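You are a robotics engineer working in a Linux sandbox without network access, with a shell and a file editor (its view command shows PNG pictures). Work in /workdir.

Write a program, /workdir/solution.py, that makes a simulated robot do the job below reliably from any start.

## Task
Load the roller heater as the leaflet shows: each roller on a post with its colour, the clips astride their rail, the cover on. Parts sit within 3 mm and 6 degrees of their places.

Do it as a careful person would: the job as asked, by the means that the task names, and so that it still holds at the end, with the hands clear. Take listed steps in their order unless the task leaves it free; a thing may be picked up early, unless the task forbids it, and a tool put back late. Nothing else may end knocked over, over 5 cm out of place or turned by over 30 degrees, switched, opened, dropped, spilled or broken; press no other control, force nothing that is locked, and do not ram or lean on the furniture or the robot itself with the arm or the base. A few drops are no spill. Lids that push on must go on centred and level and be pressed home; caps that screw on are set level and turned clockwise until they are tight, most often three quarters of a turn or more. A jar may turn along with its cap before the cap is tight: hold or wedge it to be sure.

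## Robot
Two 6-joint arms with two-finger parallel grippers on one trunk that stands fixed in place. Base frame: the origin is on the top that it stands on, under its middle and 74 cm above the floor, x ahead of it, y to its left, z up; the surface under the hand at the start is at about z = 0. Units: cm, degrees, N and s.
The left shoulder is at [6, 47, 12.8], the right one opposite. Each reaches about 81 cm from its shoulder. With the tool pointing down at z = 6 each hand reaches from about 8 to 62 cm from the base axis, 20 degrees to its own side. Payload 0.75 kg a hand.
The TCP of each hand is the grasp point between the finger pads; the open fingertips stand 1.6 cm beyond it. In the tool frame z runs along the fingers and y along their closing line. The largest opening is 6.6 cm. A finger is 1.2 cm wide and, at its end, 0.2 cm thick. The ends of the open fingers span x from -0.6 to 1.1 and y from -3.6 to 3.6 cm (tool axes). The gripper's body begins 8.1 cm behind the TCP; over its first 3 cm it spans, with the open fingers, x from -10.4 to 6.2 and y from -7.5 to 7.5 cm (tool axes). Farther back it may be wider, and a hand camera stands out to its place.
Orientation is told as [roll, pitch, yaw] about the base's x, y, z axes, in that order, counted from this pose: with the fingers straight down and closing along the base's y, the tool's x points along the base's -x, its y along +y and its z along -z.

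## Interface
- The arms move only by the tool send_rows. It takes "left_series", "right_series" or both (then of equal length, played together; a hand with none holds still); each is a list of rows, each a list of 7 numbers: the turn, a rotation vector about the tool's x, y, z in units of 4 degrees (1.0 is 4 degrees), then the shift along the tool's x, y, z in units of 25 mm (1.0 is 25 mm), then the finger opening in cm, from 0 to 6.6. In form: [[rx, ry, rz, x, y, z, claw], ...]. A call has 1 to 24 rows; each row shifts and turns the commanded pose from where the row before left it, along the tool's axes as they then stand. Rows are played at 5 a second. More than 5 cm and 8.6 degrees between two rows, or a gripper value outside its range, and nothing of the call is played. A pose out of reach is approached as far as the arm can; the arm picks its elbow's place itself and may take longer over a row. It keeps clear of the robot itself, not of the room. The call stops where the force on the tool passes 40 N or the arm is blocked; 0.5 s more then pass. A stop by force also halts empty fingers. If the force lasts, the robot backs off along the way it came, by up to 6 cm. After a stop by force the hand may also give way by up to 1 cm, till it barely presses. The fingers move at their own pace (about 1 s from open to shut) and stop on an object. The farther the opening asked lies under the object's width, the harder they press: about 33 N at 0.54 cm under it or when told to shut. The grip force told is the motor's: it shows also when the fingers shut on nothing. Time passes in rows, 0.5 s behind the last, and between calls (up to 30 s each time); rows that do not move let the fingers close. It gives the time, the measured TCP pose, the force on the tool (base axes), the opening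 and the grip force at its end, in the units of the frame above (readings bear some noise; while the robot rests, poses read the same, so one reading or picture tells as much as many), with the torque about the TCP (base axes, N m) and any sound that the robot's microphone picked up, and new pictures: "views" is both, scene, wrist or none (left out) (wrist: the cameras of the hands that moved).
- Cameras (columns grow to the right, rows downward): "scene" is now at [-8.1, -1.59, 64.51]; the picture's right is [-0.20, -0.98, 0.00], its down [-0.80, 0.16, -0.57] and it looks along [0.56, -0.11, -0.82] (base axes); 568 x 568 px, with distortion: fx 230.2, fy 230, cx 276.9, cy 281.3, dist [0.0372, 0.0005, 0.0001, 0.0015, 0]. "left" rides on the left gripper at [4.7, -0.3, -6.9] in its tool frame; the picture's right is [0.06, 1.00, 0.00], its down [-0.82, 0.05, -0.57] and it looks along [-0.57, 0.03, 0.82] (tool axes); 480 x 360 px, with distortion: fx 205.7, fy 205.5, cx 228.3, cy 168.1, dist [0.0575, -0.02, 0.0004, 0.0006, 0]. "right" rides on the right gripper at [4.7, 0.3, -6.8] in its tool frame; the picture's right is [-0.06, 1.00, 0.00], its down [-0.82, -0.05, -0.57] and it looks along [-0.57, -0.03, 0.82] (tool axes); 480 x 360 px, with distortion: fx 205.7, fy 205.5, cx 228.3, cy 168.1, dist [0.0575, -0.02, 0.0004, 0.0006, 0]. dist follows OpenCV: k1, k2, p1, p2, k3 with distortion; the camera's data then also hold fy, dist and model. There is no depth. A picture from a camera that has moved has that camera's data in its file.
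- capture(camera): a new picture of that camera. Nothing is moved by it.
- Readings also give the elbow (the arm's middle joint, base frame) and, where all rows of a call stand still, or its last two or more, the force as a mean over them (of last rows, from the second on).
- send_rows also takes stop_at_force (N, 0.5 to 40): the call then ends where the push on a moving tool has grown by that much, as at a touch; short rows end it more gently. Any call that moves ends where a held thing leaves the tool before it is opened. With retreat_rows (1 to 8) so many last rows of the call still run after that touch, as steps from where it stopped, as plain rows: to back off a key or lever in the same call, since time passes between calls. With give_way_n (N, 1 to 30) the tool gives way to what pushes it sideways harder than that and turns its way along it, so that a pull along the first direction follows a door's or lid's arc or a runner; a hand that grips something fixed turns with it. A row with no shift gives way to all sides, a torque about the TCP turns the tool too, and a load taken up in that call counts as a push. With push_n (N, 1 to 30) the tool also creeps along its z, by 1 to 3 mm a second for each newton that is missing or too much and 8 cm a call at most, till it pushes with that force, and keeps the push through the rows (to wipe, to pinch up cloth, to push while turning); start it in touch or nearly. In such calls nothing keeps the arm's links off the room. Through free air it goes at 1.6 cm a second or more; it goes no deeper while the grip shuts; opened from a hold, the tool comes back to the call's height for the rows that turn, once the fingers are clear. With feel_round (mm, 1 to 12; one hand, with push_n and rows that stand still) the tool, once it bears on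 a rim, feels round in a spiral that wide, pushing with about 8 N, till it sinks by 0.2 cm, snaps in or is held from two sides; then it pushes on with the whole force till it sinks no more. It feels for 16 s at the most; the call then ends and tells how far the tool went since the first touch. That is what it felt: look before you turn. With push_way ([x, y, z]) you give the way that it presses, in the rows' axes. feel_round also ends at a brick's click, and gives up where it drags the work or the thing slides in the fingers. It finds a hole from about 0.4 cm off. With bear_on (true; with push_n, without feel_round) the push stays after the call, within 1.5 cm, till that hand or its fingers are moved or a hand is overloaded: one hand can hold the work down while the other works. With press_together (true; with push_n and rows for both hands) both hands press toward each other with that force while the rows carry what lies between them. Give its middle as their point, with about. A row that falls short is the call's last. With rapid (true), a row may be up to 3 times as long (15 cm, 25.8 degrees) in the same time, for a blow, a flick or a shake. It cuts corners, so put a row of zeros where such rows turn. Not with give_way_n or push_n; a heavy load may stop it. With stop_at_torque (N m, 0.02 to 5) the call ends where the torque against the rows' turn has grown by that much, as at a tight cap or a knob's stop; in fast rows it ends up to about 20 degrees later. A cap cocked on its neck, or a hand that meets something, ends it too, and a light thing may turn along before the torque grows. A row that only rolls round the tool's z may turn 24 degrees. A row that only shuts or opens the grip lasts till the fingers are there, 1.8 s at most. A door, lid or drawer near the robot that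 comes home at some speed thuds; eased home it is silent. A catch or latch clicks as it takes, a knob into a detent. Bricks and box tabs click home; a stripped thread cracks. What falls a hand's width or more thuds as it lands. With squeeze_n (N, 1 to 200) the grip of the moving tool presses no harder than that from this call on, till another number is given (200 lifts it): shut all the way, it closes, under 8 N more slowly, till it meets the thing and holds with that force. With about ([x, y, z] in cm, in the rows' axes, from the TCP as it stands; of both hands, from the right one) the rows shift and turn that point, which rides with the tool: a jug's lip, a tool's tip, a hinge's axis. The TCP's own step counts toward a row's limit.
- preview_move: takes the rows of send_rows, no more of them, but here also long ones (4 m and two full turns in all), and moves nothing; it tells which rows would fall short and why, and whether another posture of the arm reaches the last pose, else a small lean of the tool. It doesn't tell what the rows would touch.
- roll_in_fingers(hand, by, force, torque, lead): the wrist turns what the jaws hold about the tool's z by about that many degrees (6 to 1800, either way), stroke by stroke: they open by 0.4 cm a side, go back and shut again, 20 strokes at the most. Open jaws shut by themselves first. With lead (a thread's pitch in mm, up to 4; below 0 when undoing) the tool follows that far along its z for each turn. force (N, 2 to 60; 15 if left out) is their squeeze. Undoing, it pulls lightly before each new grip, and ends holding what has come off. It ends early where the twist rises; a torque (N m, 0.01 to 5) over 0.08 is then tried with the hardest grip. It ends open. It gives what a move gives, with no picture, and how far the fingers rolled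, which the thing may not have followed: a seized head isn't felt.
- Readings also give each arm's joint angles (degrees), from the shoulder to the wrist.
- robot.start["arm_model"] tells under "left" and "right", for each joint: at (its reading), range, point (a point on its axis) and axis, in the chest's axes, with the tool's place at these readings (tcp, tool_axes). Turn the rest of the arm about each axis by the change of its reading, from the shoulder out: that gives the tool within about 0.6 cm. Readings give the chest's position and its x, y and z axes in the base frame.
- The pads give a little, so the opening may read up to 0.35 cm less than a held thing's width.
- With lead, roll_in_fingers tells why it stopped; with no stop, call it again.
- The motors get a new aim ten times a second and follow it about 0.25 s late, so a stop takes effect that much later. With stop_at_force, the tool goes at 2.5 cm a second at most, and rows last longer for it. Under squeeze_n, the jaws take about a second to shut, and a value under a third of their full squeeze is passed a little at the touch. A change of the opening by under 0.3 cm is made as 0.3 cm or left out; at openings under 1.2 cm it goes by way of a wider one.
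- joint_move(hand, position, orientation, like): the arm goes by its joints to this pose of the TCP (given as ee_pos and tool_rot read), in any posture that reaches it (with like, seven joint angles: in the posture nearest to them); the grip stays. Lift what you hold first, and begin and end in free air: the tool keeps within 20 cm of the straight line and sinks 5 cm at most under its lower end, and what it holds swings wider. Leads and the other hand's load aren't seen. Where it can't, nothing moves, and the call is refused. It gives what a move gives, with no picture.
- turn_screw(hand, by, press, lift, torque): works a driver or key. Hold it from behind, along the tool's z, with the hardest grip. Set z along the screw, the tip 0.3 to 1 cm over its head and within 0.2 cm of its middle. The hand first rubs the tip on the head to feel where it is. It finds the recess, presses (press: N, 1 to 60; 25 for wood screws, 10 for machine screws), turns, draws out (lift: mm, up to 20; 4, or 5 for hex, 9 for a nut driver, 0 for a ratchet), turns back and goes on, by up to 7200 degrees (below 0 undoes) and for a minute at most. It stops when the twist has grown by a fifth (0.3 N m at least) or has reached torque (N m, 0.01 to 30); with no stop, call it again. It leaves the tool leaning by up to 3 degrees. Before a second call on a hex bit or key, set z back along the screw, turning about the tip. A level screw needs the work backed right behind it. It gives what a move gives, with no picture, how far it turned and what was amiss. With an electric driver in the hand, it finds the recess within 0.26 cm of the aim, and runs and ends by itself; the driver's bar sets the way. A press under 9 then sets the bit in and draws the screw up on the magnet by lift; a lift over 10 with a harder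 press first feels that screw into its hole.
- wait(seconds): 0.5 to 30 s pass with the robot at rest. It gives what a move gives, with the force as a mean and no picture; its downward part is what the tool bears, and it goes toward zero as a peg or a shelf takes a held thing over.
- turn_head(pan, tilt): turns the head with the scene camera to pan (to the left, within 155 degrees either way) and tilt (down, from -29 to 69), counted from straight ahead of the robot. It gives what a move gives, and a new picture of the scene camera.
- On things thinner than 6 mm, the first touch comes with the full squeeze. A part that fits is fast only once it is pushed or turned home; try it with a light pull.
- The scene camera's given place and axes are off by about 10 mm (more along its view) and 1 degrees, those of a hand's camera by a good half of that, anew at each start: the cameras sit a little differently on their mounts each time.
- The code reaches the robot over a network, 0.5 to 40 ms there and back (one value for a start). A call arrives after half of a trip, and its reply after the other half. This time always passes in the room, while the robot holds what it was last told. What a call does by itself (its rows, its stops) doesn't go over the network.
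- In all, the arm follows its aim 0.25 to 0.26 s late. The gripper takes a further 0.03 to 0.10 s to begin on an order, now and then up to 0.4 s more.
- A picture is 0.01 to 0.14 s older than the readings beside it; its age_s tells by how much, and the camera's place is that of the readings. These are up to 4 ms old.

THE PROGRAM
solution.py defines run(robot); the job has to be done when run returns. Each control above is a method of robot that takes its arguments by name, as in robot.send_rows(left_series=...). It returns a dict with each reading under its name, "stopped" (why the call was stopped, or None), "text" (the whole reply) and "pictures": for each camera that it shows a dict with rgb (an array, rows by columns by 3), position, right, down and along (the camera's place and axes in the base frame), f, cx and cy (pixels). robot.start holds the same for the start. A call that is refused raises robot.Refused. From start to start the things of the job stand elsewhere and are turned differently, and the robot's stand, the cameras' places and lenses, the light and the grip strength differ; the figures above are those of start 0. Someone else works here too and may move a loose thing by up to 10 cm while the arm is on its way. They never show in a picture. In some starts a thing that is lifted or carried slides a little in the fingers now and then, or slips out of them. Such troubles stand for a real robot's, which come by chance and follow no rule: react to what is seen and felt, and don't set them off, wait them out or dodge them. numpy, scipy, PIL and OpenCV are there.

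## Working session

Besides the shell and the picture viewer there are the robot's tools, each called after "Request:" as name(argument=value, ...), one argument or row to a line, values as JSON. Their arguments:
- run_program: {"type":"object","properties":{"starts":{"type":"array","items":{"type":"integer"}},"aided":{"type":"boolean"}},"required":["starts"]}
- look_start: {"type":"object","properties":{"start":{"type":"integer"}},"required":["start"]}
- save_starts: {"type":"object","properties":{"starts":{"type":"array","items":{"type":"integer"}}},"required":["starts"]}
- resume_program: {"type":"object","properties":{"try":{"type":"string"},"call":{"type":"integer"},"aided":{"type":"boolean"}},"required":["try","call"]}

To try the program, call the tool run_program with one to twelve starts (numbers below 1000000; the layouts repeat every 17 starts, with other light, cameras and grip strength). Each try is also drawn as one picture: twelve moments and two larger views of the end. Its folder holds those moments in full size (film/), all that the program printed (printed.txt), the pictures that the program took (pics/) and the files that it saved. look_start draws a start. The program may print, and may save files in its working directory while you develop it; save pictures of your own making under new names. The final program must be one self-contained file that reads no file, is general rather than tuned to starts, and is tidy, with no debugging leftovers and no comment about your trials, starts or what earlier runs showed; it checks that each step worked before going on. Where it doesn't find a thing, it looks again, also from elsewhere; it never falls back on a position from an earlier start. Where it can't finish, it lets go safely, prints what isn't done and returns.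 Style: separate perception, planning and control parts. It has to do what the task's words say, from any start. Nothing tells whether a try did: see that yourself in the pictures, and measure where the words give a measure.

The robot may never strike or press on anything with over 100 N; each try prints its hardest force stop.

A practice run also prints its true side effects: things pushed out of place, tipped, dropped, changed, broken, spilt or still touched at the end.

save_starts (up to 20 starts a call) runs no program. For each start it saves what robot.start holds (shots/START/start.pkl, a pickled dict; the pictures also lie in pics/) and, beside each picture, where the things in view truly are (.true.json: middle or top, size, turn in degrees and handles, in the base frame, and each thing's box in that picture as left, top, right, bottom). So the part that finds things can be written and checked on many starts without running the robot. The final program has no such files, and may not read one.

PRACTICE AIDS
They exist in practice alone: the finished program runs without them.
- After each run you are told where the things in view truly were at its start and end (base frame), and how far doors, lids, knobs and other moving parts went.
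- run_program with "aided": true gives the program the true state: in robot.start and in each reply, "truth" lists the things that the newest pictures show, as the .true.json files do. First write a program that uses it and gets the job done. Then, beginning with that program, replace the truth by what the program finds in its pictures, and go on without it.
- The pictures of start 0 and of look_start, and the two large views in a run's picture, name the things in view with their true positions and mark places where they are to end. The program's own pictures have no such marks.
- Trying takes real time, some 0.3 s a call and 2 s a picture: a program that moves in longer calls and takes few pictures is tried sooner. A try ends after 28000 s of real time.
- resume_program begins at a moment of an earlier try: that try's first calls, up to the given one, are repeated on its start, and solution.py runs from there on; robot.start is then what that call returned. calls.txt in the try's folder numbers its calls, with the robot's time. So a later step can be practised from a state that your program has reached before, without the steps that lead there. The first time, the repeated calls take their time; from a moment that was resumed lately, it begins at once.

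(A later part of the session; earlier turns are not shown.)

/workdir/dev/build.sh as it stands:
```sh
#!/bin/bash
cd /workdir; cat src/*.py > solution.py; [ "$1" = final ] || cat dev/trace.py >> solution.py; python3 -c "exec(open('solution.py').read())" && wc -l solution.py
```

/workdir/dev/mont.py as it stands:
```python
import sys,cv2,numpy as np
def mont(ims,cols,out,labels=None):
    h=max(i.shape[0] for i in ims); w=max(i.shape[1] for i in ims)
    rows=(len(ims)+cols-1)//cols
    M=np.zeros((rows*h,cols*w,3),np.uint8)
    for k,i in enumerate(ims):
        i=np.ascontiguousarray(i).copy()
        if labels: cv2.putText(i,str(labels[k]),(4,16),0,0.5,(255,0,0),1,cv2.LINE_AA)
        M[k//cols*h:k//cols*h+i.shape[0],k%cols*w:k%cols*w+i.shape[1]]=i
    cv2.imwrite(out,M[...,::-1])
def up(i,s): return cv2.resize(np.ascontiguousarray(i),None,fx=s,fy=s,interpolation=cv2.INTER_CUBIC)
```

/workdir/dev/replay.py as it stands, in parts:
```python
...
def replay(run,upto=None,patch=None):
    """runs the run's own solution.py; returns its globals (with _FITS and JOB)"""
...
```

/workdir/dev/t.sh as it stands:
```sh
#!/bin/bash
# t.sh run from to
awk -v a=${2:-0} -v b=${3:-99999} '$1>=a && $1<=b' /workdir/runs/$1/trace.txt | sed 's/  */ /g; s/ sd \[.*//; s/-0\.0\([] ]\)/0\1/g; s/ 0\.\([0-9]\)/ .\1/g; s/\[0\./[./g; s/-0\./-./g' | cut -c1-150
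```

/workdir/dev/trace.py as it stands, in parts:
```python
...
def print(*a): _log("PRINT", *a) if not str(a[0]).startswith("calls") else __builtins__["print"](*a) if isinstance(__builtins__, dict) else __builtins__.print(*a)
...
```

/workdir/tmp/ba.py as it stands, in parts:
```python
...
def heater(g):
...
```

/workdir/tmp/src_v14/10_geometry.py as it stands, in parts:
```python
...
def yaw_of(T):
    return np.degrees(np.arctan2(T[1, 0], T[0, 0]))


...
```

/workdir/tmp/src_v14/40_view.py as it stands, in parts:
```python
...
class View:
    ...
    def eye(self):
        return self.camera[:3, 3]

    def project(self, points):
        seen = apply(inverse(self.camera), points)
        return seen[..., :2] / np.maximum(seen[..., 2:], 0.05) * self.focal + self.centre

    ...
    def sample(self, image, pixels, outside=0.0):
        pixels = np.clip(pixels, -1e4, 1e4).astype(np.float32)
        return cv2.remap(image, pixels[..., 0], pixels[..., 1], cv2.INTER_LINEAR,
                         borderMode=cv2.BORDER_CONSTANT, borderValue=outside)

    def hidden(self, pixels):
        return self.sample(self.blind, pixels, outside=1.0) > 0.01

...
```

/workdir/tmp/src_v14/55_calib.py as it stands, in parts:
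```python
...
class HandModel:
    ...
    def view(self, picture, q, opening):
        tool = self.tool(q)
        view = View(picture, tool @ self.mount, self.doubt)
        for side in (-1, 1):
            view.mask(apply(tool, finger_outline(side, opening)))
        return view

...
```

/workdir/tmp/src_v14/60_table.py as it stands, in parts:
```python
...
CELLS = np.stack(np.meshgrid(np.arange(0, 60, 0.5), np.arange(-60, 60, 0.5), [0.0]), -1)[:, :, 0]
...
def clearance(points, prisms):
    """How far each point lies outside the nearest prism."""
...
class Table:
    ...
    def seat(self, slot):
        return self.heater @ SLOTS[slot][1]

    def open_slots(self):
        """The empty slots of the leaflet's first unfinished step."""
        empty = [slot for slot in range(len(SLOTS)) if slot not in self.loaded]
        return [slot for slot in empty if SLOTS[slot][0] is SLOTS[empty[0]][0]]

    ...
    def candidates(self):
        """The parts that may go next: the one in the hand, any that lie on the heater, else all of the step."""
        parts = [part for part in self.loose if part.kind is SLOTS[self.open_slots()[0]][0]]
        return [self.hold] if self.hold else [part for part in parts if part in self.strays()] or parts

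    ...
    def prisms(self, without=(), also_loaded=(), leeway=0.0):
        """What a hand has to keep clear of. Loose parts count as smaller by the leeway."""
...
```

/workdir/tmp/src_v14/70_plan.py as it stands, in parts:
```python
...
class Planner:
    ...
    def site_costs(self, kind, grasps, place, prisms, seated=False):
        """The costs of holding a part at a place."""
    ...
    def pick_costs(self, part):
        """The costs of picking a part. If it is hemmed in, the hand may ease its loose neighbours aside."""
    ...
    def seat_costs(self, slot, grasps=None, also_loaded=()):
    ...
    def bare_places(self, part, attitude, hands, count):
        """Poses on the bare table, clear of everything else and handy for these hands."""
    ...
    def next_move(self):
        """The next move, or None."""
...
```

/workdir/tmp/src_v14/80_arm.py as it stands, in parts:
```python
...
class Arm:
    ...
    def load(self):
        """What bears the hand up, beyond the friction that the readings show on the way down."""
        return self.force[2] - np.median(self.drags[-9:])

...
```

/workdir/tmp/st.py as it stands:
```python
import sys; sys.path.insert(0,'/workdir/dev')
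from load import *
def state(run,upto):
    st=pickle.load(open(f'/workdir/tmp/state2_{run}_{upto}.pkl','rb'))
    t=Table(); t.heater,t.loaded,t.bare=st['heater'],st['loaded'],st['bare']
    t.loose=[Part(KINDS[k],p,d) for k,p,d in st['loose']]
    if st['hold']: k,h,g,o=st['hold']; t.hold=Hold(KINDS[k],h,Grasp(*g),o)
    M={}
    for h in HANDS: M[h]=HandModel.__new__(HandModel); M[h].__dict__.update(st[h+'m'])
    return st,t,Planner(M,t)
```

```bash
cd /workdir && dev/t.sh 050_start156 28 260 | grep -vE ' go [lr] |PRINT|pressed' | cut -c1-170 | head -90
```

```text
 28 find heater 352/380 s0.00 at [27.51 -3.37 .02] yaw 165.0 tilt 2.3 d [-.4 -2.2 -.7][1.18 1.00 .02]
 30 find heater 323/346 s0.00 at [27.75 -4.02 -.67] yaw 164.3 tilt 2.3 d [.9 -2.1 -1.3][.79 1.57 -.67]
 30 CALIB [1.6 2.0 1.5 1.4 2.0 1.9 .4 1.6 1.0 1.4 .9 .8] ['[1.2 -.3 0 -2.8 1.3 2.1]', '[1.1 -.2 .2 -2.2 -.4 .2]']
 30 SURVEY
 30 PARK
 33 standing large purple roller [46.4 39.8]0.03 [39.5 20.9]0.05 [33.8 19.8]0.04
 33 standing small green roller [41.1 39.9]0.04 [36.9 11.5]0.06
 35 standing large purple roller [46.7 39.4]0.08 [34.0 19.3]0.05
 35 standing small green roller [41.3 39.6]0.06
 37 standing large purple roller [46.4 39.7]0.02 [33.7 19.7]0.03 [39.5 20.8]0.04
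 37 standing small green roller [41.0 39.8]0.04 [47.8 24.1]0.05 [37.0 11.5]0.04
 37 PARK
 40 standing large purple roller [39.7 21.1]0.08
 40 standing clip [24.3 -27.1]0.03 [30.3 -25.6]0.04
 40 standing cover [42.3 -33.4]0.01
 42 standing clip [23.0 -44.5]0.03 [24.3 -27.0]0.05 [26.1 -37.4]0.05
 44 EXAMINE
 44 PARK
 53 fallen medium pink roller 4 near [35.0 36.2 1.8] ('[35.45 36.89 4.19]', 'z', '[-.01 -.02 1.00]', 'x', '[.73 -.68 -.00]')
 53 standing large purple roller [25.9 36.3]0.01 [46.7 39.6]0.04
 53 standing medium pink roller [35.5 36.9]0.02
 53 standing medium pink roller [26.1 30.5]0.01 [35.5 37.1]0.01
 53 EXAMINE
 53 PARK
 58 fallen medium pink roller 2 near [64.6 -6.2 1.8] None
 58 EXAMINE
 58 PARK
 67 fallen medium pink roller 4 near [23.2 22.4 1.8] ('[23.69 24.09 3.71]', 'z', '[.01 .01 1.00]', 'x', '[-.96 .28 .01]')
 67 PLAN ('left', 'large purple roller', '[39.5 20.8 3.9]', 'grasp', 16, 'pitch 55', 'slot', None, '[40.6 50.0 1.9]', 'tilt 90', 'cost 17.2')
 67 PICK
 74 find large purple roller 51/73 s0.63 at [39.59 20.94 .76] yaw .0 tilt .3 d [-.3 .0 0][.12 .14 .26]
 79 fingers .0 -> 3.52
 80 PLAN ('left', 'large purple roller', 'held', 'grasp', 0, 'pitch 55', 'slot', None, '[40.6 50.0 1.9]', 'tilt 90', 'cost 13.1')
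 80 PUT_DOWN
 82 held large purple roller 66/72 s0.95 at [40.69 49.73 15.49] yaw 105.1 tilt 89.5 d [.3 .3 0][-.01 .04 .09]
 92 fingers 5.28 -> 5.28
 93 PLAN ('left', 'large purple roller', '[33.7 19.7 3.9]', 'grasp', 26, 'pitch 45', 'slot', None, '[10.6 16.0 1.9]', 'tilt 90', 'cost 15.6')
 93 PICK
 100 find large purple roller NONE
 100 SETBACK a large purple roller is not where it was
 100 RECOVER
 102 SURVEY
 102 EXAMINE
 103 SETBACK the left arm stopped short: out of reach
 103 RECOVER
 104 PLAN ('left', 'large purple roller', '[25.9 36.3 3.9]', 'grasp', 26, 'pitch 45', 'slot', None, '[10.6 16.0 1.9]', 'tilt 90', 'cost 15.7')
 104 PICK
 110 find large purple roller 85/96 s0.82 at [26.08 36.45 .71] yaw 0 tilt .6 d [.6 .0 0][.19 .12 .21]
 115 fingers .0 -> 3.52
 116 PLAN ('left', 'large purple roller', 'held', 'grasp', 0, 'pitch 45', 'slot', None, '[10.6 28.0 1.9]', 'tilt 90', 'cost 12.3')
 116 PUT_DOWN
 118 held large purple roller 58/66 s0.95 at [10.70 27.49 15.22] yaw -90.6 tilt 86.4 d [.7 -3.0 .0][-.09 .04 .20]
 127 fingers 5.28 -> 5.28
 128 PLAN ('left', 'large purple roller', '[46.4 39.7 3.9]', 'grasp', 17, 'pitch 45', 'slot', None, '[10.6 10.0 1.9]', 'tilt 90', 'cost 16.2')
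 128 PICK
 135 find large purple roller 50/63 s0.91 at [46.38 39.70 .82] yaw .0 tilt .1 d [-.1 -.1 0][.01 .04 .32]
 140 fingers .0 -> 3.56
 141 PLAN ('left', 'large purple roller', 'held', 'grasp', 0, 'pitch 45', 'slot', None, '[10.6 10.0 1.9]', 'tilt 90', 'cost 13.0')
 141 PUT_DOWN
 143 held large purple roller NONE
 152 fingers 5.36 -> 5.36
 153 PLAN ('left', 'large purple roller', '[8.2 12.0 1.7]', 'grasp', 17, 'pitch 45', 'slot', None, '[30.0 50.0 .0]', 'tilt 0', 'cost 13.1')
 153 PICK
 160 find large purple roller 37/80 s0.67 at [10.18 9.31 1.69] yaw 86.1 tilt 90.4 d [-.5 .4 .0][-.06 -.51 .02]
 165 fingers .0 -> 3.56
 166 PLAN ('left', 'large purple roller', 'held', 'grasp', 0, 'pitch 45', 'slot', None, '[30.0 50.0 .0]', 'tilt 0', 'cost 9.6')
 166 PUT_DOWN
 168 held large purple roller 48/51 s0.94 at [30.27 49.94 13.70] yaw -129.9 tilt 4.2 d [1.0 4.0 -.1][-.31 .12 -.03]
 177 fingers 5.32 -> 5.32
 178 PLAN ('left', 'large purple roller', '[30.2 50.0 3.5]', 'grasp', 17, 'pitch 45', 'slot', None, '[10.6 10.0 1.9]', 'tilt 90', 'cost 15.8')
 178 PICK
 184 find large purple roller 59/64 s0.87 at [29.85 49.86 .16] yaw -130.5 tilt .1 d [0 .1 0][.32 -.12 -.00]
 189 fingers .0 -> 3.52
 190 PLAN ('left', 'large purple roller', 'held', 'grasp', 0, 'pitch 45', 'slot', None, '[10.6 10.0 1.9]', 'tilt 90', 'cost 13.0')
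 190 PUT_DOWN
 192 held large purple roller NONE
 202 fingers 5.32 -> 5.32
 203 PLAN ('left', 'large purple roller', '[8.3 12.2 1.7]', 'grasp', 17, 'pitch 45', 'slot', None, '[28.0 46.0 .0]', 'tilt 0', 'cost 13.1')
 203 PICK
 210 find large purple roller 37/80 s0.67 at [10.34 9.56 1.69] yaw 108.1 tilt 90.4 d [-.2 .1 .0][-.02 -.35 .03]
 215 fingers .0 -> 3.58
 216 PLAN ('left', 'large purple roller', 'held', 'grasp', 0, 'pitch 45', 'slot', None, '[28.0 46.0 .0]', 'tilt 0', 'cost 9.5')
 216 PUT_DOWN
 218 held large purple roller 47/49 s0.96 at [28.41 45.94 13.41] yaw 30.0 tilt 1.0 d [-1.1 .8 0][.18 -.11 .03]
 226 fingers 5.36 -> 5.36
 227 PLAN ('left', 'large purple roller', '[28.0 46.0 3.6]', 'grasp', 0, 'pitch 0', 'slot', None, '[14.0 16.0 .0]', 'tilt 0', 'cost 7.4')
 227 PICK
 229 find large purple roller 75/77 s0.91 at [27.99 45.99 .08] yaw 29.6 tilt .7 d [-.3 -.6 .0][.01 .01 -.17]
 235 find large purple roller 78/80 s0.94 at [27.98 46.06 .10] yaw 29.6 tilt .7 d [-.3 -.7 .0][.06 .05 .02]
 240 fingers .0 -> 3.56
```

```bash
cd /workdir && cat dev/replay.py dev/grab.py dev/load.py
```

```text
"""replay a run offline: R=Replay(run); R.go() runs the current sources against the logged replies"""
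import pickle,glob,numpy as np,cv2,os
class End(BaseException): pass
def calls(run):
    start,C=pickle.load(open(f'/workdir/runs/{run}/calls.pkl','rb')); return start,C
import functools
@functools.lru_cache(None)
def numbers(run):
    have=sorted({int(os.path.basename(f).split('_')[0]) for f in glob.glob(f'/workdir/runs/{run}/pics/*.png')})
    ks=[k+1 for k,(n,kw,r) in enumerate(calls(run)[1]) if not isinstance(r,str) and r['pictures']]
    return dict(zip(ks[::-1],have[::-1]))
def withpics(run,k,rep):
    k=numbers(run).get(k,0)
    if not k and not glob.glob(f'/workdir/runs/{run}/pics/000_*.png'): return rep
    rep=dict(rep); rep['pictures']={c:{**p,'rgb':np.ascontiguousarray(cv2.imread(f'/workdir/runs/{run}/pics/{k:03d}_{c}.png')[...,::-1])} for c,p in rep['pictures'].items()}; return rep
class Fake:
    class Refused(Exception): pass
    def __init__(s,run,upto=None):
        s.run=run; st,s.C=calls(run); s.start=withpics(run,0,st); s.k=0; s.upto=upto or len(s.C)
    def __getattr__(s,name):
        def call(**kw):
            if s.k>=s.upto: raise End
            n,k,rep=s.C[s.k]; s.k+=1
            if n!=name: print('diverged at',s.k); raise End
            if isinstance(rep,str): raise s.Refused(rep)
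            return withpics(s.run,s.k,rep)
        return call
def replay(run,upto=None,patch=None):
    """runs the run's own solution.py; returns its globals (with _FITS and JOB)"""
    G={'_KEEP':True}; exec(compile(open(f'/workdir/runs/{run}/solution.py').read(),'sol','exec'),G)
    G['_wrap'](G['Job'],'__init__',lambda o,s,*a: G.__setitem__('JOB',s))
    G['_VIEWS']={}
    G['_wrap'](G['Arm'],'look',lambda o,s: G['_VIEWS'].__setitem__(len(G['_CALLS']),(o,s.tool,s.width,s.hand)))
    if patch: patch(G)
    try: G['run'](Fake(run,upto))
    except End: pass
    return G
"""grab.py run upto name: pickle the arguments of every call of a finder up to that call"""
import sys,pickle; sys.path.insert(0,'/workdir/dev')
import replay
run,upto,name=sys.argv[1],int(sys.argv[2]),sys.argv[3]
def patch(G):
    shapes={}
    hs=G['heater_shape']
    def hs2(loaded=frozenset()):
        s=hs(loaded); shapes[id(s)]=(s,loaded); return s
    G['heater_shape']=hs2
    def conv(x):
        if isinstance(x,G['View']): return ('View',{k:v for k,v in vars(x).items() if k!='maps'})
        if isinstance(x,G['Kind']): return ('Kind',G['KINDS'].index(x))
        if isinstance(x,G['Shape']):
            for i,k in enumerate(G['KINDS']):
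                if k.shape is x: return ('KShape',i)
            return ('Heater',shapes[id(x)][1])
        return [conv(y) for y in x] if isinstance(x,(list,tuple)) else x
    def before(*a):
        k=len(G['_CALLS']); pickle.dump(conv(a),open(f'/workdir/tmp/args_{run}_{k}.pkl','wb')); print('saved',k,flush=True)
    G['_wrap'](G,name,before=before)
replay.replay(run,upto,patch)
"""exec all source parts into one namespace"""
import glob, pickle, json, time, sys, numpy as np
for _f in sorted(glob.glob('/workdir/src/*.py')): exec(compile(open(_f).read(),_f,'exec'),globals())
from mont import *
np.set_printoptions(precision=3,suppress=True,linewidth=200)
def log(run): return pickle.load(open(f'/workdir/runs/{run}/log.pkl','rb'))
def shot(s): return pickle.load(open(f'/workdir/shots/{s}/start.pkl','rb'))
def truth(s): return json.load(open(f'/workdir/shots/{s}/pics/000_scene.true.json'))['things']
def drawfit(fits,s=2,flip=True,gamma=.75,blind=True):
    fits=fits if isinstance(fits,(list,tuple)) else [fits]
    v=fits[0].view if isinstance(fits[0],Fit) else fits[0]; im=255*(v.rgb/255)**gamma
    if blind: im=im*(1-.3*v.blind[...,None])+.3*v.blind[...,None]*np.array([0,0,255])
    im=cv2.resize(im.astype(np.uint8),None,fx=s,fy=s,interpolation=cv2.INTER_CUBIC)
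    for f in fits:
        if not isinstance(f,Fit): continue
        i,px,o=f.visible_edges(); m=dict(zip(f.index,f.misses()[0]))
        for k,p in zip(i,px):
            c=(255,255,0) if k not in m else (0,255,0) if abs(m[k])<1 else (255,0,0)
            cv2.circle(im,tuple((((p+.5)*s-.5)*16).astype(int)),18,c,-1,cv2.LINE_AA,4)
    return np.ascontiguousarray(im[::-1,::-1]) if flip else im
def crop(im,c,r):
    c=np.array(c).astype(int); return cv2.copyMakeBorder(im,r,r,r,r,0)[max(c[1],0):max(c[1],0)+2*r,max(c[0],0):max(c[0],0)+2*r]
def bundle(build,G,obs,fixed=(),reaches=(6,5,4,3,3,2.5,2.5,2.5),damp=30.):
    """obs: list of [view,pose,doubt,extra]; build(G,extra)->shape"""
    names=[k for k in G if k not in fixed]; T0=[o[1] for o in obs]; G0=dict(G)
    for R in reaches:
        A=np.eye(len(names))*damp;b=damp*np.array([G[k]-G0[k] for k in names]); keep=[];rs=[]; cache={}
        for o,t0 in zip(obs,T0):
            v,T,D,ex=o
            if ex not in cache: cache[ex]=[build(G,ex)]+[build({**G,k:G[k]+1e-5},ex) for k in names]
            f=Fit.__new__(Fit); f.view=v; f.shape=cache[ex][0]; f.pose=T; f.others=(); f.find_edges(R); r,J=f.misses(); Jg=[]
            for s in cache[ex][1:]: f.shape=s; Jg.append((f.misses()[0]-r)/1e-5)
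            Jg=np.array(Jg).T; W=1/(1+(r/(R/4))**2)/.5**2; P=np.linalg.inv(D)
            Hi=np.linalg.inv(J.T@(J*W[:,None])+P); gp=J.T@(W*r)+P@to_twist(inverse(t0)@T); Xm=J.T@(Jg*W[:,None])
            A+=Jg.T@(Jg*W[:,None])-Xm.T@Hi@Xm; b+=Jg.T@(W*r)-Xm.T@Hi@gp; keep.append((Hi,Xm,gp)); rs.append(np.median(np.abs(r)))
        d=-np.linalg.solve(A,b)
        for k,e in zip(names,d): G[k]+=e
        for o,(Hi,Xm,gp) in zip(obs,keep): o[1]=o[1]@from_twist(-Hi@(gp+Xm@d))
    print('res',np.array(rs).round(2)); print({k:round(float(x),3) for k,x in G.items()}); print('sd',dict(zip(names,np.sqrt(np.diag(np.linalg.inv(A))).round(3).tolist())))
    return G
def darkblind(v,thr=60):
    m=(cv2.GaussianBlur(v.rgb.max(2),(0,0),1)<thr).astype(np.uint8); m=cv2.morphologyEx(m,cv2.MORPH_OPEN,np.ones((7,7)))
    n,l,st,_=cv2.connectedComponentsWithStats(m); m=np.isin(l,[k for k in range(1,n) if st[k,4]>6000])
    v.blind[cv2.dilate(m.astype(np.uint8),np.ones((7,7)))>0]=1; return v
def rawview(r,h,d=(3,.8)): p=r['pictures'][h]; return View(p,read_camera_pose(p),spread(*d))
def zoom(f,size=300,pad=.75):
    im=drawfit(f,4,flip=False); px=(f.view.project(apply(f.pose,f.shape.points))+.5)*4; c=(px.min(0)+px.max(0))/2; r=int(min(700,np.ptp(px,axis=0).max()*pad))
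    return np.ascontiguousarray(cv2.resize(crop(im,np.clip(c,0,[im.shape[1]-1,im.shape[0]-1]),r),(size,size),interpolation=cv2.INTER_AREA)[::-1,::-1])
def args(run,k):
    def back(x):
        if isinstance(x,tuple):
            if x[0]=='View': v=View.__new__(View); v.__dict__.update(x[1]); v.maps={}; return v
            return KINDS[x[1]] if x[0]=='Kind' else KINDS[x[1]].shape if x[0]=='KShape' else heater_shape(x[1])
        return [back(y) for y in x] if isinstance(x,list) else x
    return back(pickle.load(open(f'/workdir/tmp/args_{run}_{k}.pkl','rb')))
```

```bash
cd /workdir && python3 dev/mkresume.py 050_start156 68 && dev/build.sh && cat > tmp/p156.py <<'EOF'
import sys; sys.path.insert(0,'/workdir/tmp')
from st import *
st,t,P=state('050_start156',68)
print(t.heater[:3,3],yaw_of(t.heater))
for s in t.open_slots(): print(s,t.seat(s)[:2,3],P.seat_costs(s).min((1,2)))
for p in t.candidates(): print(p.middle,P.pick_costs(p).min((1,2)))
m=P.next_move(); print(P.slot,m.hand,m.cost,m.place[:3,3])
p=t.candidates()[0]
for hands in (['left','right'],):
    for pl in P.bare_places(p,np.eye(4),hands,24):
        print(pl[:2,3],P.site_costs(p.kind,p.kind.grasps,pl,t.prisms([p])).min((1,2)))
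im=np.zeros(t.bare.shape+(3,),np.uint8); im[t.bare>0]=(200,160,90); im[t.bare<0]=(60,60,120)
im[clearance(CELLS,t.prisms())<0]=(255,255,255)
im=cv2.resize(im.transpose(1,0,2)[::-1,::-1],None,fx=4,fy=4,interpolation=cv2.INTER_NEAREST); cv2.imwrite('tmp/a.png',im[...,::-1])
EOF
python3 tmp/p156.py
```

```text
2338 solution.py
resume at call 67 loaded []
2338 solution.py
[28.141 -3.467  0.   ] 165.2338456707768
0 [37.113 -9.451] [  inf 0.615]
1 [32.278 -8.176] [1.334 0.353]
2 [27.443 -6.902] [0.726 0.274]
3 [22.608 -5.628] [0.483 0.292]
[46.366 39.663  3.865] [0.231   inf]
[33.707 19.656  3.865] [0.102 3.781]
[39.467 20.791  3.865] [0.057   inf]
[25.886 36.326  3.865] [0.082   inf]
0 left 17.201539175018205 [40.635 50.     1.85 ]
[14. 20.] [0.002 2.588]
[16. 20.] [0.013 2.666]
[14. 22.] [0.003 2.674]
[16. 22.] [0.045 2.694]
[16. 32.] [1.262   inf]
[14. 32.] [1.359   inf]
[16. 34.] [1.427   inf]
[32. 46.] [0.009   inf]
[34. 46.] [0.009   inf]
[36. 46.] [0.014   inf]
[38. 46.] [0.042   inf]
[32. 48.] [ 0. inf]
[40. 46.] [0.113   inf]
[34. 48.] [0.001   inf]
[42. 46.] [0.124   inf]
[36. 48.] [0.007   inf]
[22. 46.] [0.006   inf]
[38. 48.] [0.016   inf]
[44. 46.] [0.079   inf]
[40. 48.] [0.019   inf]
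[32. 50.] [0.001   inf]
[30. 50.] [0.001   inf]
[46. 46.] [0.184   inf]
[34. 50.] [0.001   inf]
```

View /workdir/tmp/a.png

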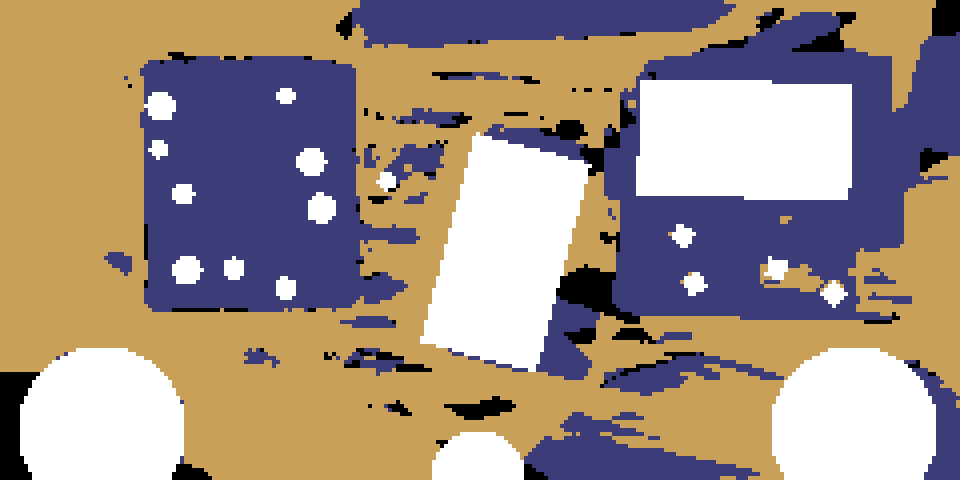

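View /workdir/runs/050_start156/film.png

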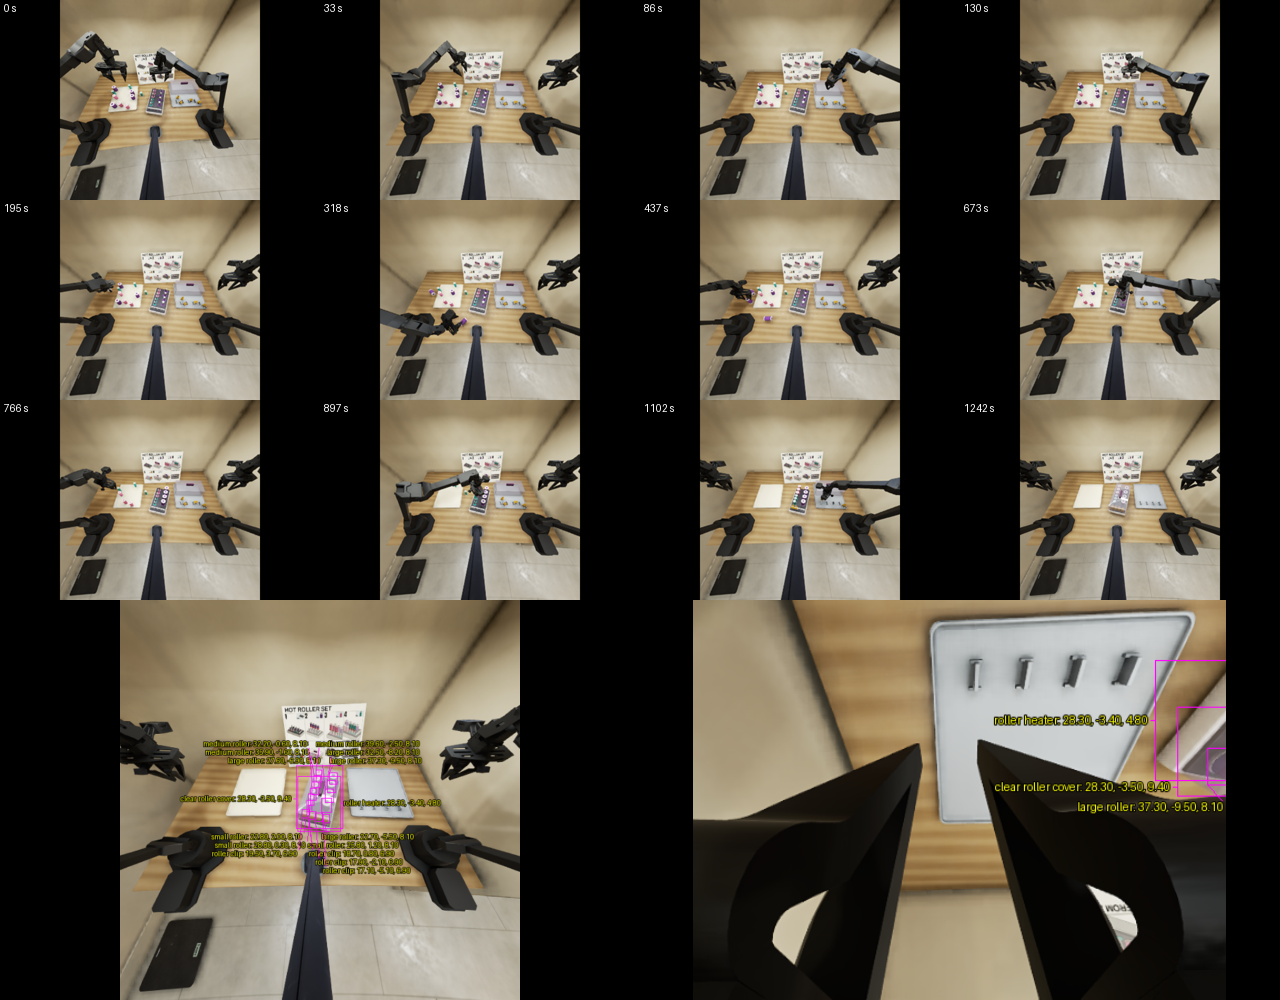

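```bash
cd /workdir && cat > tmp/views.py <<'EOF'
"""save (camera, rgb at CELLS, hidden) for the first calibrated views of each run"""
import sys,pickle,os; sys.path.insert(0,'/workdir/dev')
import replay, numpy as np
for run in sys.argv[1:]:
    f='/workdir/tmp/cells_%s.pkl'%run
    if os.path.exists(f): continue
    out=[]
    def patch(G):
        def rec(view,points):
            px=view.project(points); out.append((view.camera,view.sample(view.rgb,px).astype(np.uint8),view.hidden(px)))
        G['_wrap'](G,'wood_votes',before=rec)
        def stop(s): 
            pickle.dump((out,s.table.heater,s.table.prisms()),open(f,'wb')); raise replay.End
        G['_wrap'](G['Planner'],'next_move',before=stop)
    replay.replay(run,None,patch); print(run,len(out),flush=True)
EOF
(python3 tmp/views.py $(ls runs | grep ^050_) > tmp/v1.log 2>&1 &) ; python3 tmp/views.py $(ls runs | grep ^049_); sleep 20; cat tmp/v1.log
```

```text
diverged at 43
049_start137 5
diverged at 54
049_start138 10
diverged at 44
049_start139 5
diverged at 43
049_start140 5
diverged at 43
049_start141 5
diverged at 54
049_start142 10
diverged at 53
049_start143 10
diverged at 43
049_start144 5
diverged at 54
049_start145 10
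diverged at 44
049_start146 5
diverged at 43
049_start147 5
diverged at 43
049_start148 5
diverged at 44
050_start149 5
diverged at 43
050_start150 5
diverged at 56
050_start151 11
diverged at 43
050_start152 5
diverged at 53
050_start153 10
diverged at 56
050_start154 11
diverged at 43
050_start155 5
diverged at 68
050_start156 16
diverged at 73
050_start157 5
diverged at 43
050_start158 5
diverged at 43
050_start159 5
diverged at 61
050_start160 13
```

```bash
cd /workdir && cat > tmp/wood.py <<'EOF'
import sys,glob; sys.path.insert(0,'/workdir/dev')
from load import *
def hsv(rgb): return np.moveaxis(cv2.cvtColor(rgb.astype(np.float32),cv2.COLOR_RGB2HSV),-1,0)
ims=[]
for f in sorted(glob.glob('tmp/cells_0*.pkl')):
    out,heater,prisms=pickle.load(open(f,'rb'))
    free=clearance(CELLS,prisms)>3
    strip=free&(CELLS[...,0]>8)&(CELLS[...,0]<14)&(np.abs(CELLS[...,1])<30)
    tray=free&(CELLS[...,0]>26)&(CELLS[...,0]<42)&(CELLS[...,1]>17)&(CELLS[...,1]<29)
    s=f[10:-4]
    for name,m in (('wood',strip),('tray',tray)):
        H=np.concatenate([np.stack(hsv(rgb),-1)[m&~hid] for cam,rgb,hid in out])
        s+=' | %s n%4d h %s s %s v %s'%(name,len(H),*[np.percentile(H[:,k],q).round(2 if k==1 else 0).tolist() if len(H) else '' for k,q in ((0,(5,95)),(1,(5,25,50,75,95)),(2,(50,)))])
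    print(s)
    best=np.median(np.ma.array([rgb for _,rgb,_ in out]),0) if 0 else np.ma.median(np.ma.array([rgb for _,rgb,_ in out],mask=[np.repeat(h[...,None],3,-1) for _,_,h in out]),0).filled(0)
    ims.append(cv2.resize(best.astype(np.uint8).transpose(1,0,2)[::-1,::-1],None,fx=2,fy=2))
mont(ims,4,'tmp/a.png',[f[-7:-4] for f in sorted(glob.glob('tmp/cells_0*.pkl'))])
EOF
python3 tmp/wood.py
```

```text
049_start137 | wood n 379 h [26.0, 42.0] s [0.15, 0.3, 0.33, 0.35, 0.4] v [183.0] | tray n 482 h [46.0, 66.0] s [0.04, 0.05, 0.05, 0.06, 0.11] v [211.0]
049_start138 | wood n2546 h [31.0, 76.0] s [0.06, 0.34, 0.38, 0.41, 0.47] v [186.0] | tray n 730 h [47.0, 276.0] s [0.02, 0.04, 0.05, 0.06, 0.1] v [235.0]
049_start139 | wood n1213 h [31.0, 38.0] s [0.27, 0.35, 0.43, 0.48, 0.53] v [191.0] | tray n 604 h [36.0, 60.0] s [0.03, 0.04, 0.04, 0.05, 0.07] v [198.0]
049_start140 | wood n 664 h [28.0, 40.0] s [0.26, 0.4, 0.43, 0.46, 0.51] v [200.0] | tray n 446 h [36.0, 60.0] s [0.03, 0.09, 0.1, 0.11, 0.24] v [234.0]
049_start141 | wood n1308 h [32.0, 40.0] s [0.36, 0.4, 0.42, 0.46, 0.54] v [173.0] | tray n 583 h [35.0, 49.0] s [0.07, 0.08, 0.08, 0.09, 0.11] v [210.0]
049_start142 | wood n1831 h [33.0, 235.0] s [0.04, 0.21, 0.3, 0.35, 0.45] v [166.0] | tray n1299 h [33.0, 206.0] s [0.03, 0.03, 0.04, 0.04, 0.48] v [220.0]
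049_start143 | wood n1847 h [35.0, 41.0] s [0.31, 0.34, 0.37, 0.41, 0.45] v [203.0] | tray n 822 h [0.0, 284.0] s [0.0, 0.03, 0.05, 0.06, 0.25] v [245.0]
049_start144 | wood n1088 h [32.0, 39.0] s [0.3, 0.34, 0.37, 0.4, 0.48] v [191.0] | tray n 423 h [28.0, 45.0] s [0.05, 0.06, 0.07, 0.07, 0.1] v [236.0]
049_start145 | wood n2113 h [30.0, 37.0] s [0.32, 0.38, 0.42, 0.47, 0.53] v [151.0] | tray n 811 h [30.0, 289.0] s [0.08, 0.09, 0.1, 0.11, 0.55] v [187.0]
049_start146 | wood n1218 h [32.0, 40.0] s [0.35, 0.4, 0.45, 0.5, 0.55] v [193.0] | tray n 753 h [35.0, 60.0] s [0.06, 0.08, 0.09, 0.13, 0.18] v [241.0]
049_start147 | wood n1349 h [33.0, 42.0] s [0.34, 0.39, 0.42, 0.46, 0.5] v [182.0] | tray n 400 h [34.0, 57.0] s [0.08, 0.09, 0.1, 0.1, 0.11] v [211.0]
049_start148 | wood n1194 h [32.0, 39.0] s [0.35, 0.4, 0.43, 0.48, 0.54] v [188.0] | tray n 210 h [39.0, 168.0] s [0.08, 0.09, 0.1, 0.12, 0.63] v [216.0]
050_start149 | wood n1199 h [38.0, 43.0] s [0.32, 0.36, 0.41, 0.45, 0.5] v [193.0] | tray n 772 h [0.0, 60.0] s [0.0, 0.05, 0.06, 0.07, 0.1] v [237.0]
050_start150 | wood n1149 h [29.0, 39.0] s [0.33, 0.37, 0.43, 0.47, 0.52] v [179.0] | tray n 528 h [43.0, 96.0] s [0.02, 0.03, 0.03, 0.04, 0.21] v [219.0]
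050_start151 | wood n2023 h [39.0, 45.0] s [0.26, 0.3, 0.33, 0.37, 0.43] v [194.0] | tray n2572 h [0.0, 300.0] s [0.0, 0.0, 0.02, 0.03, 0.31] v [246.0]
050_start152 | wood n1124 h [36.0, 44.0] s [0.26, 0.32, 0.37, 0.4, 0.46] v [192.0] | tray n 344 h [35.0, 48.0] s [0.07, 0.08, 0.08, 0.09, 0.11] v [216.0]
050_start153 | wood n2377 h [36.0, 41.0] s [0.27, 0.34, 0.37, 0.41, 0.45] v [186.0] | tray n 171 h [24.0, 310.0] s [0.02, 0.03, 0.04, 0.07, 0.32] v [213.0]
050_start154 | wood n1007 h [36.0, 44.0] s [0.1, 0.3, 0.33, 0.36, 0.41] v [210.0] | tray n 537 h [34.0, 45.0] s [0.08, 0.08, 0.09, 0.09, 0.11] v [232.0]
050_start155 | wood n 650 h [34.0, 43.0] s [0.28, 0.35, 0.37, 0.39, 0.44] v [170.0] | tray n 466 h [40.0, 290.0] s [0.03, 0.05, 0.06, 0.06, 0.48] v [209.0]
050_start156 | wood n3130 h [32.0, 291.0] s [0.05, 0.24, 0.33, 0.38, 0.44] v [246.0] | tray n2739 h [0.0, 300.0] s [0.0, 0.0, 0.0, 0.0, 0.05] v [254.0]
050_start157 | wood n1088 h [30.0, 41.0] s [0.4, 0.43, 0.46, 0.49, 0.54] v [176.0] | tray n 339 h [24.0, 29.0] s [0.11, 0.12, 0.13, 0.13, 0.15] v [217.0]
050_start158 | wood n1130 h [33.0, 40.0] s [0.34, 0.37, 0.4, 0.43, 0.49] v [181.0] | tray n 453 h [27.0, 34.0] s [0.09, 0.11, 0.11, 0.12, 0.14] v [229.0]
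050_start159 | wood n 613 h [31.0, 38.0] s [0.32, 0.37, 0.4, 0.43, 0.47] v [197.0] | tray n 451 h [33.0, 50.0] s [0.05, 0.11, 0.13, 0.13, 0.14] v [248.0]
050_start160 | wood n4581 h [36.0, 39.0] s [0.35, 0.39, 0.42, 0.45, 0.5] v [211.0] | tray n1070 h [31.0, 60.0] s [0.05, 0.09, 0.11, 0.12, 0.15] v [239.0]
```

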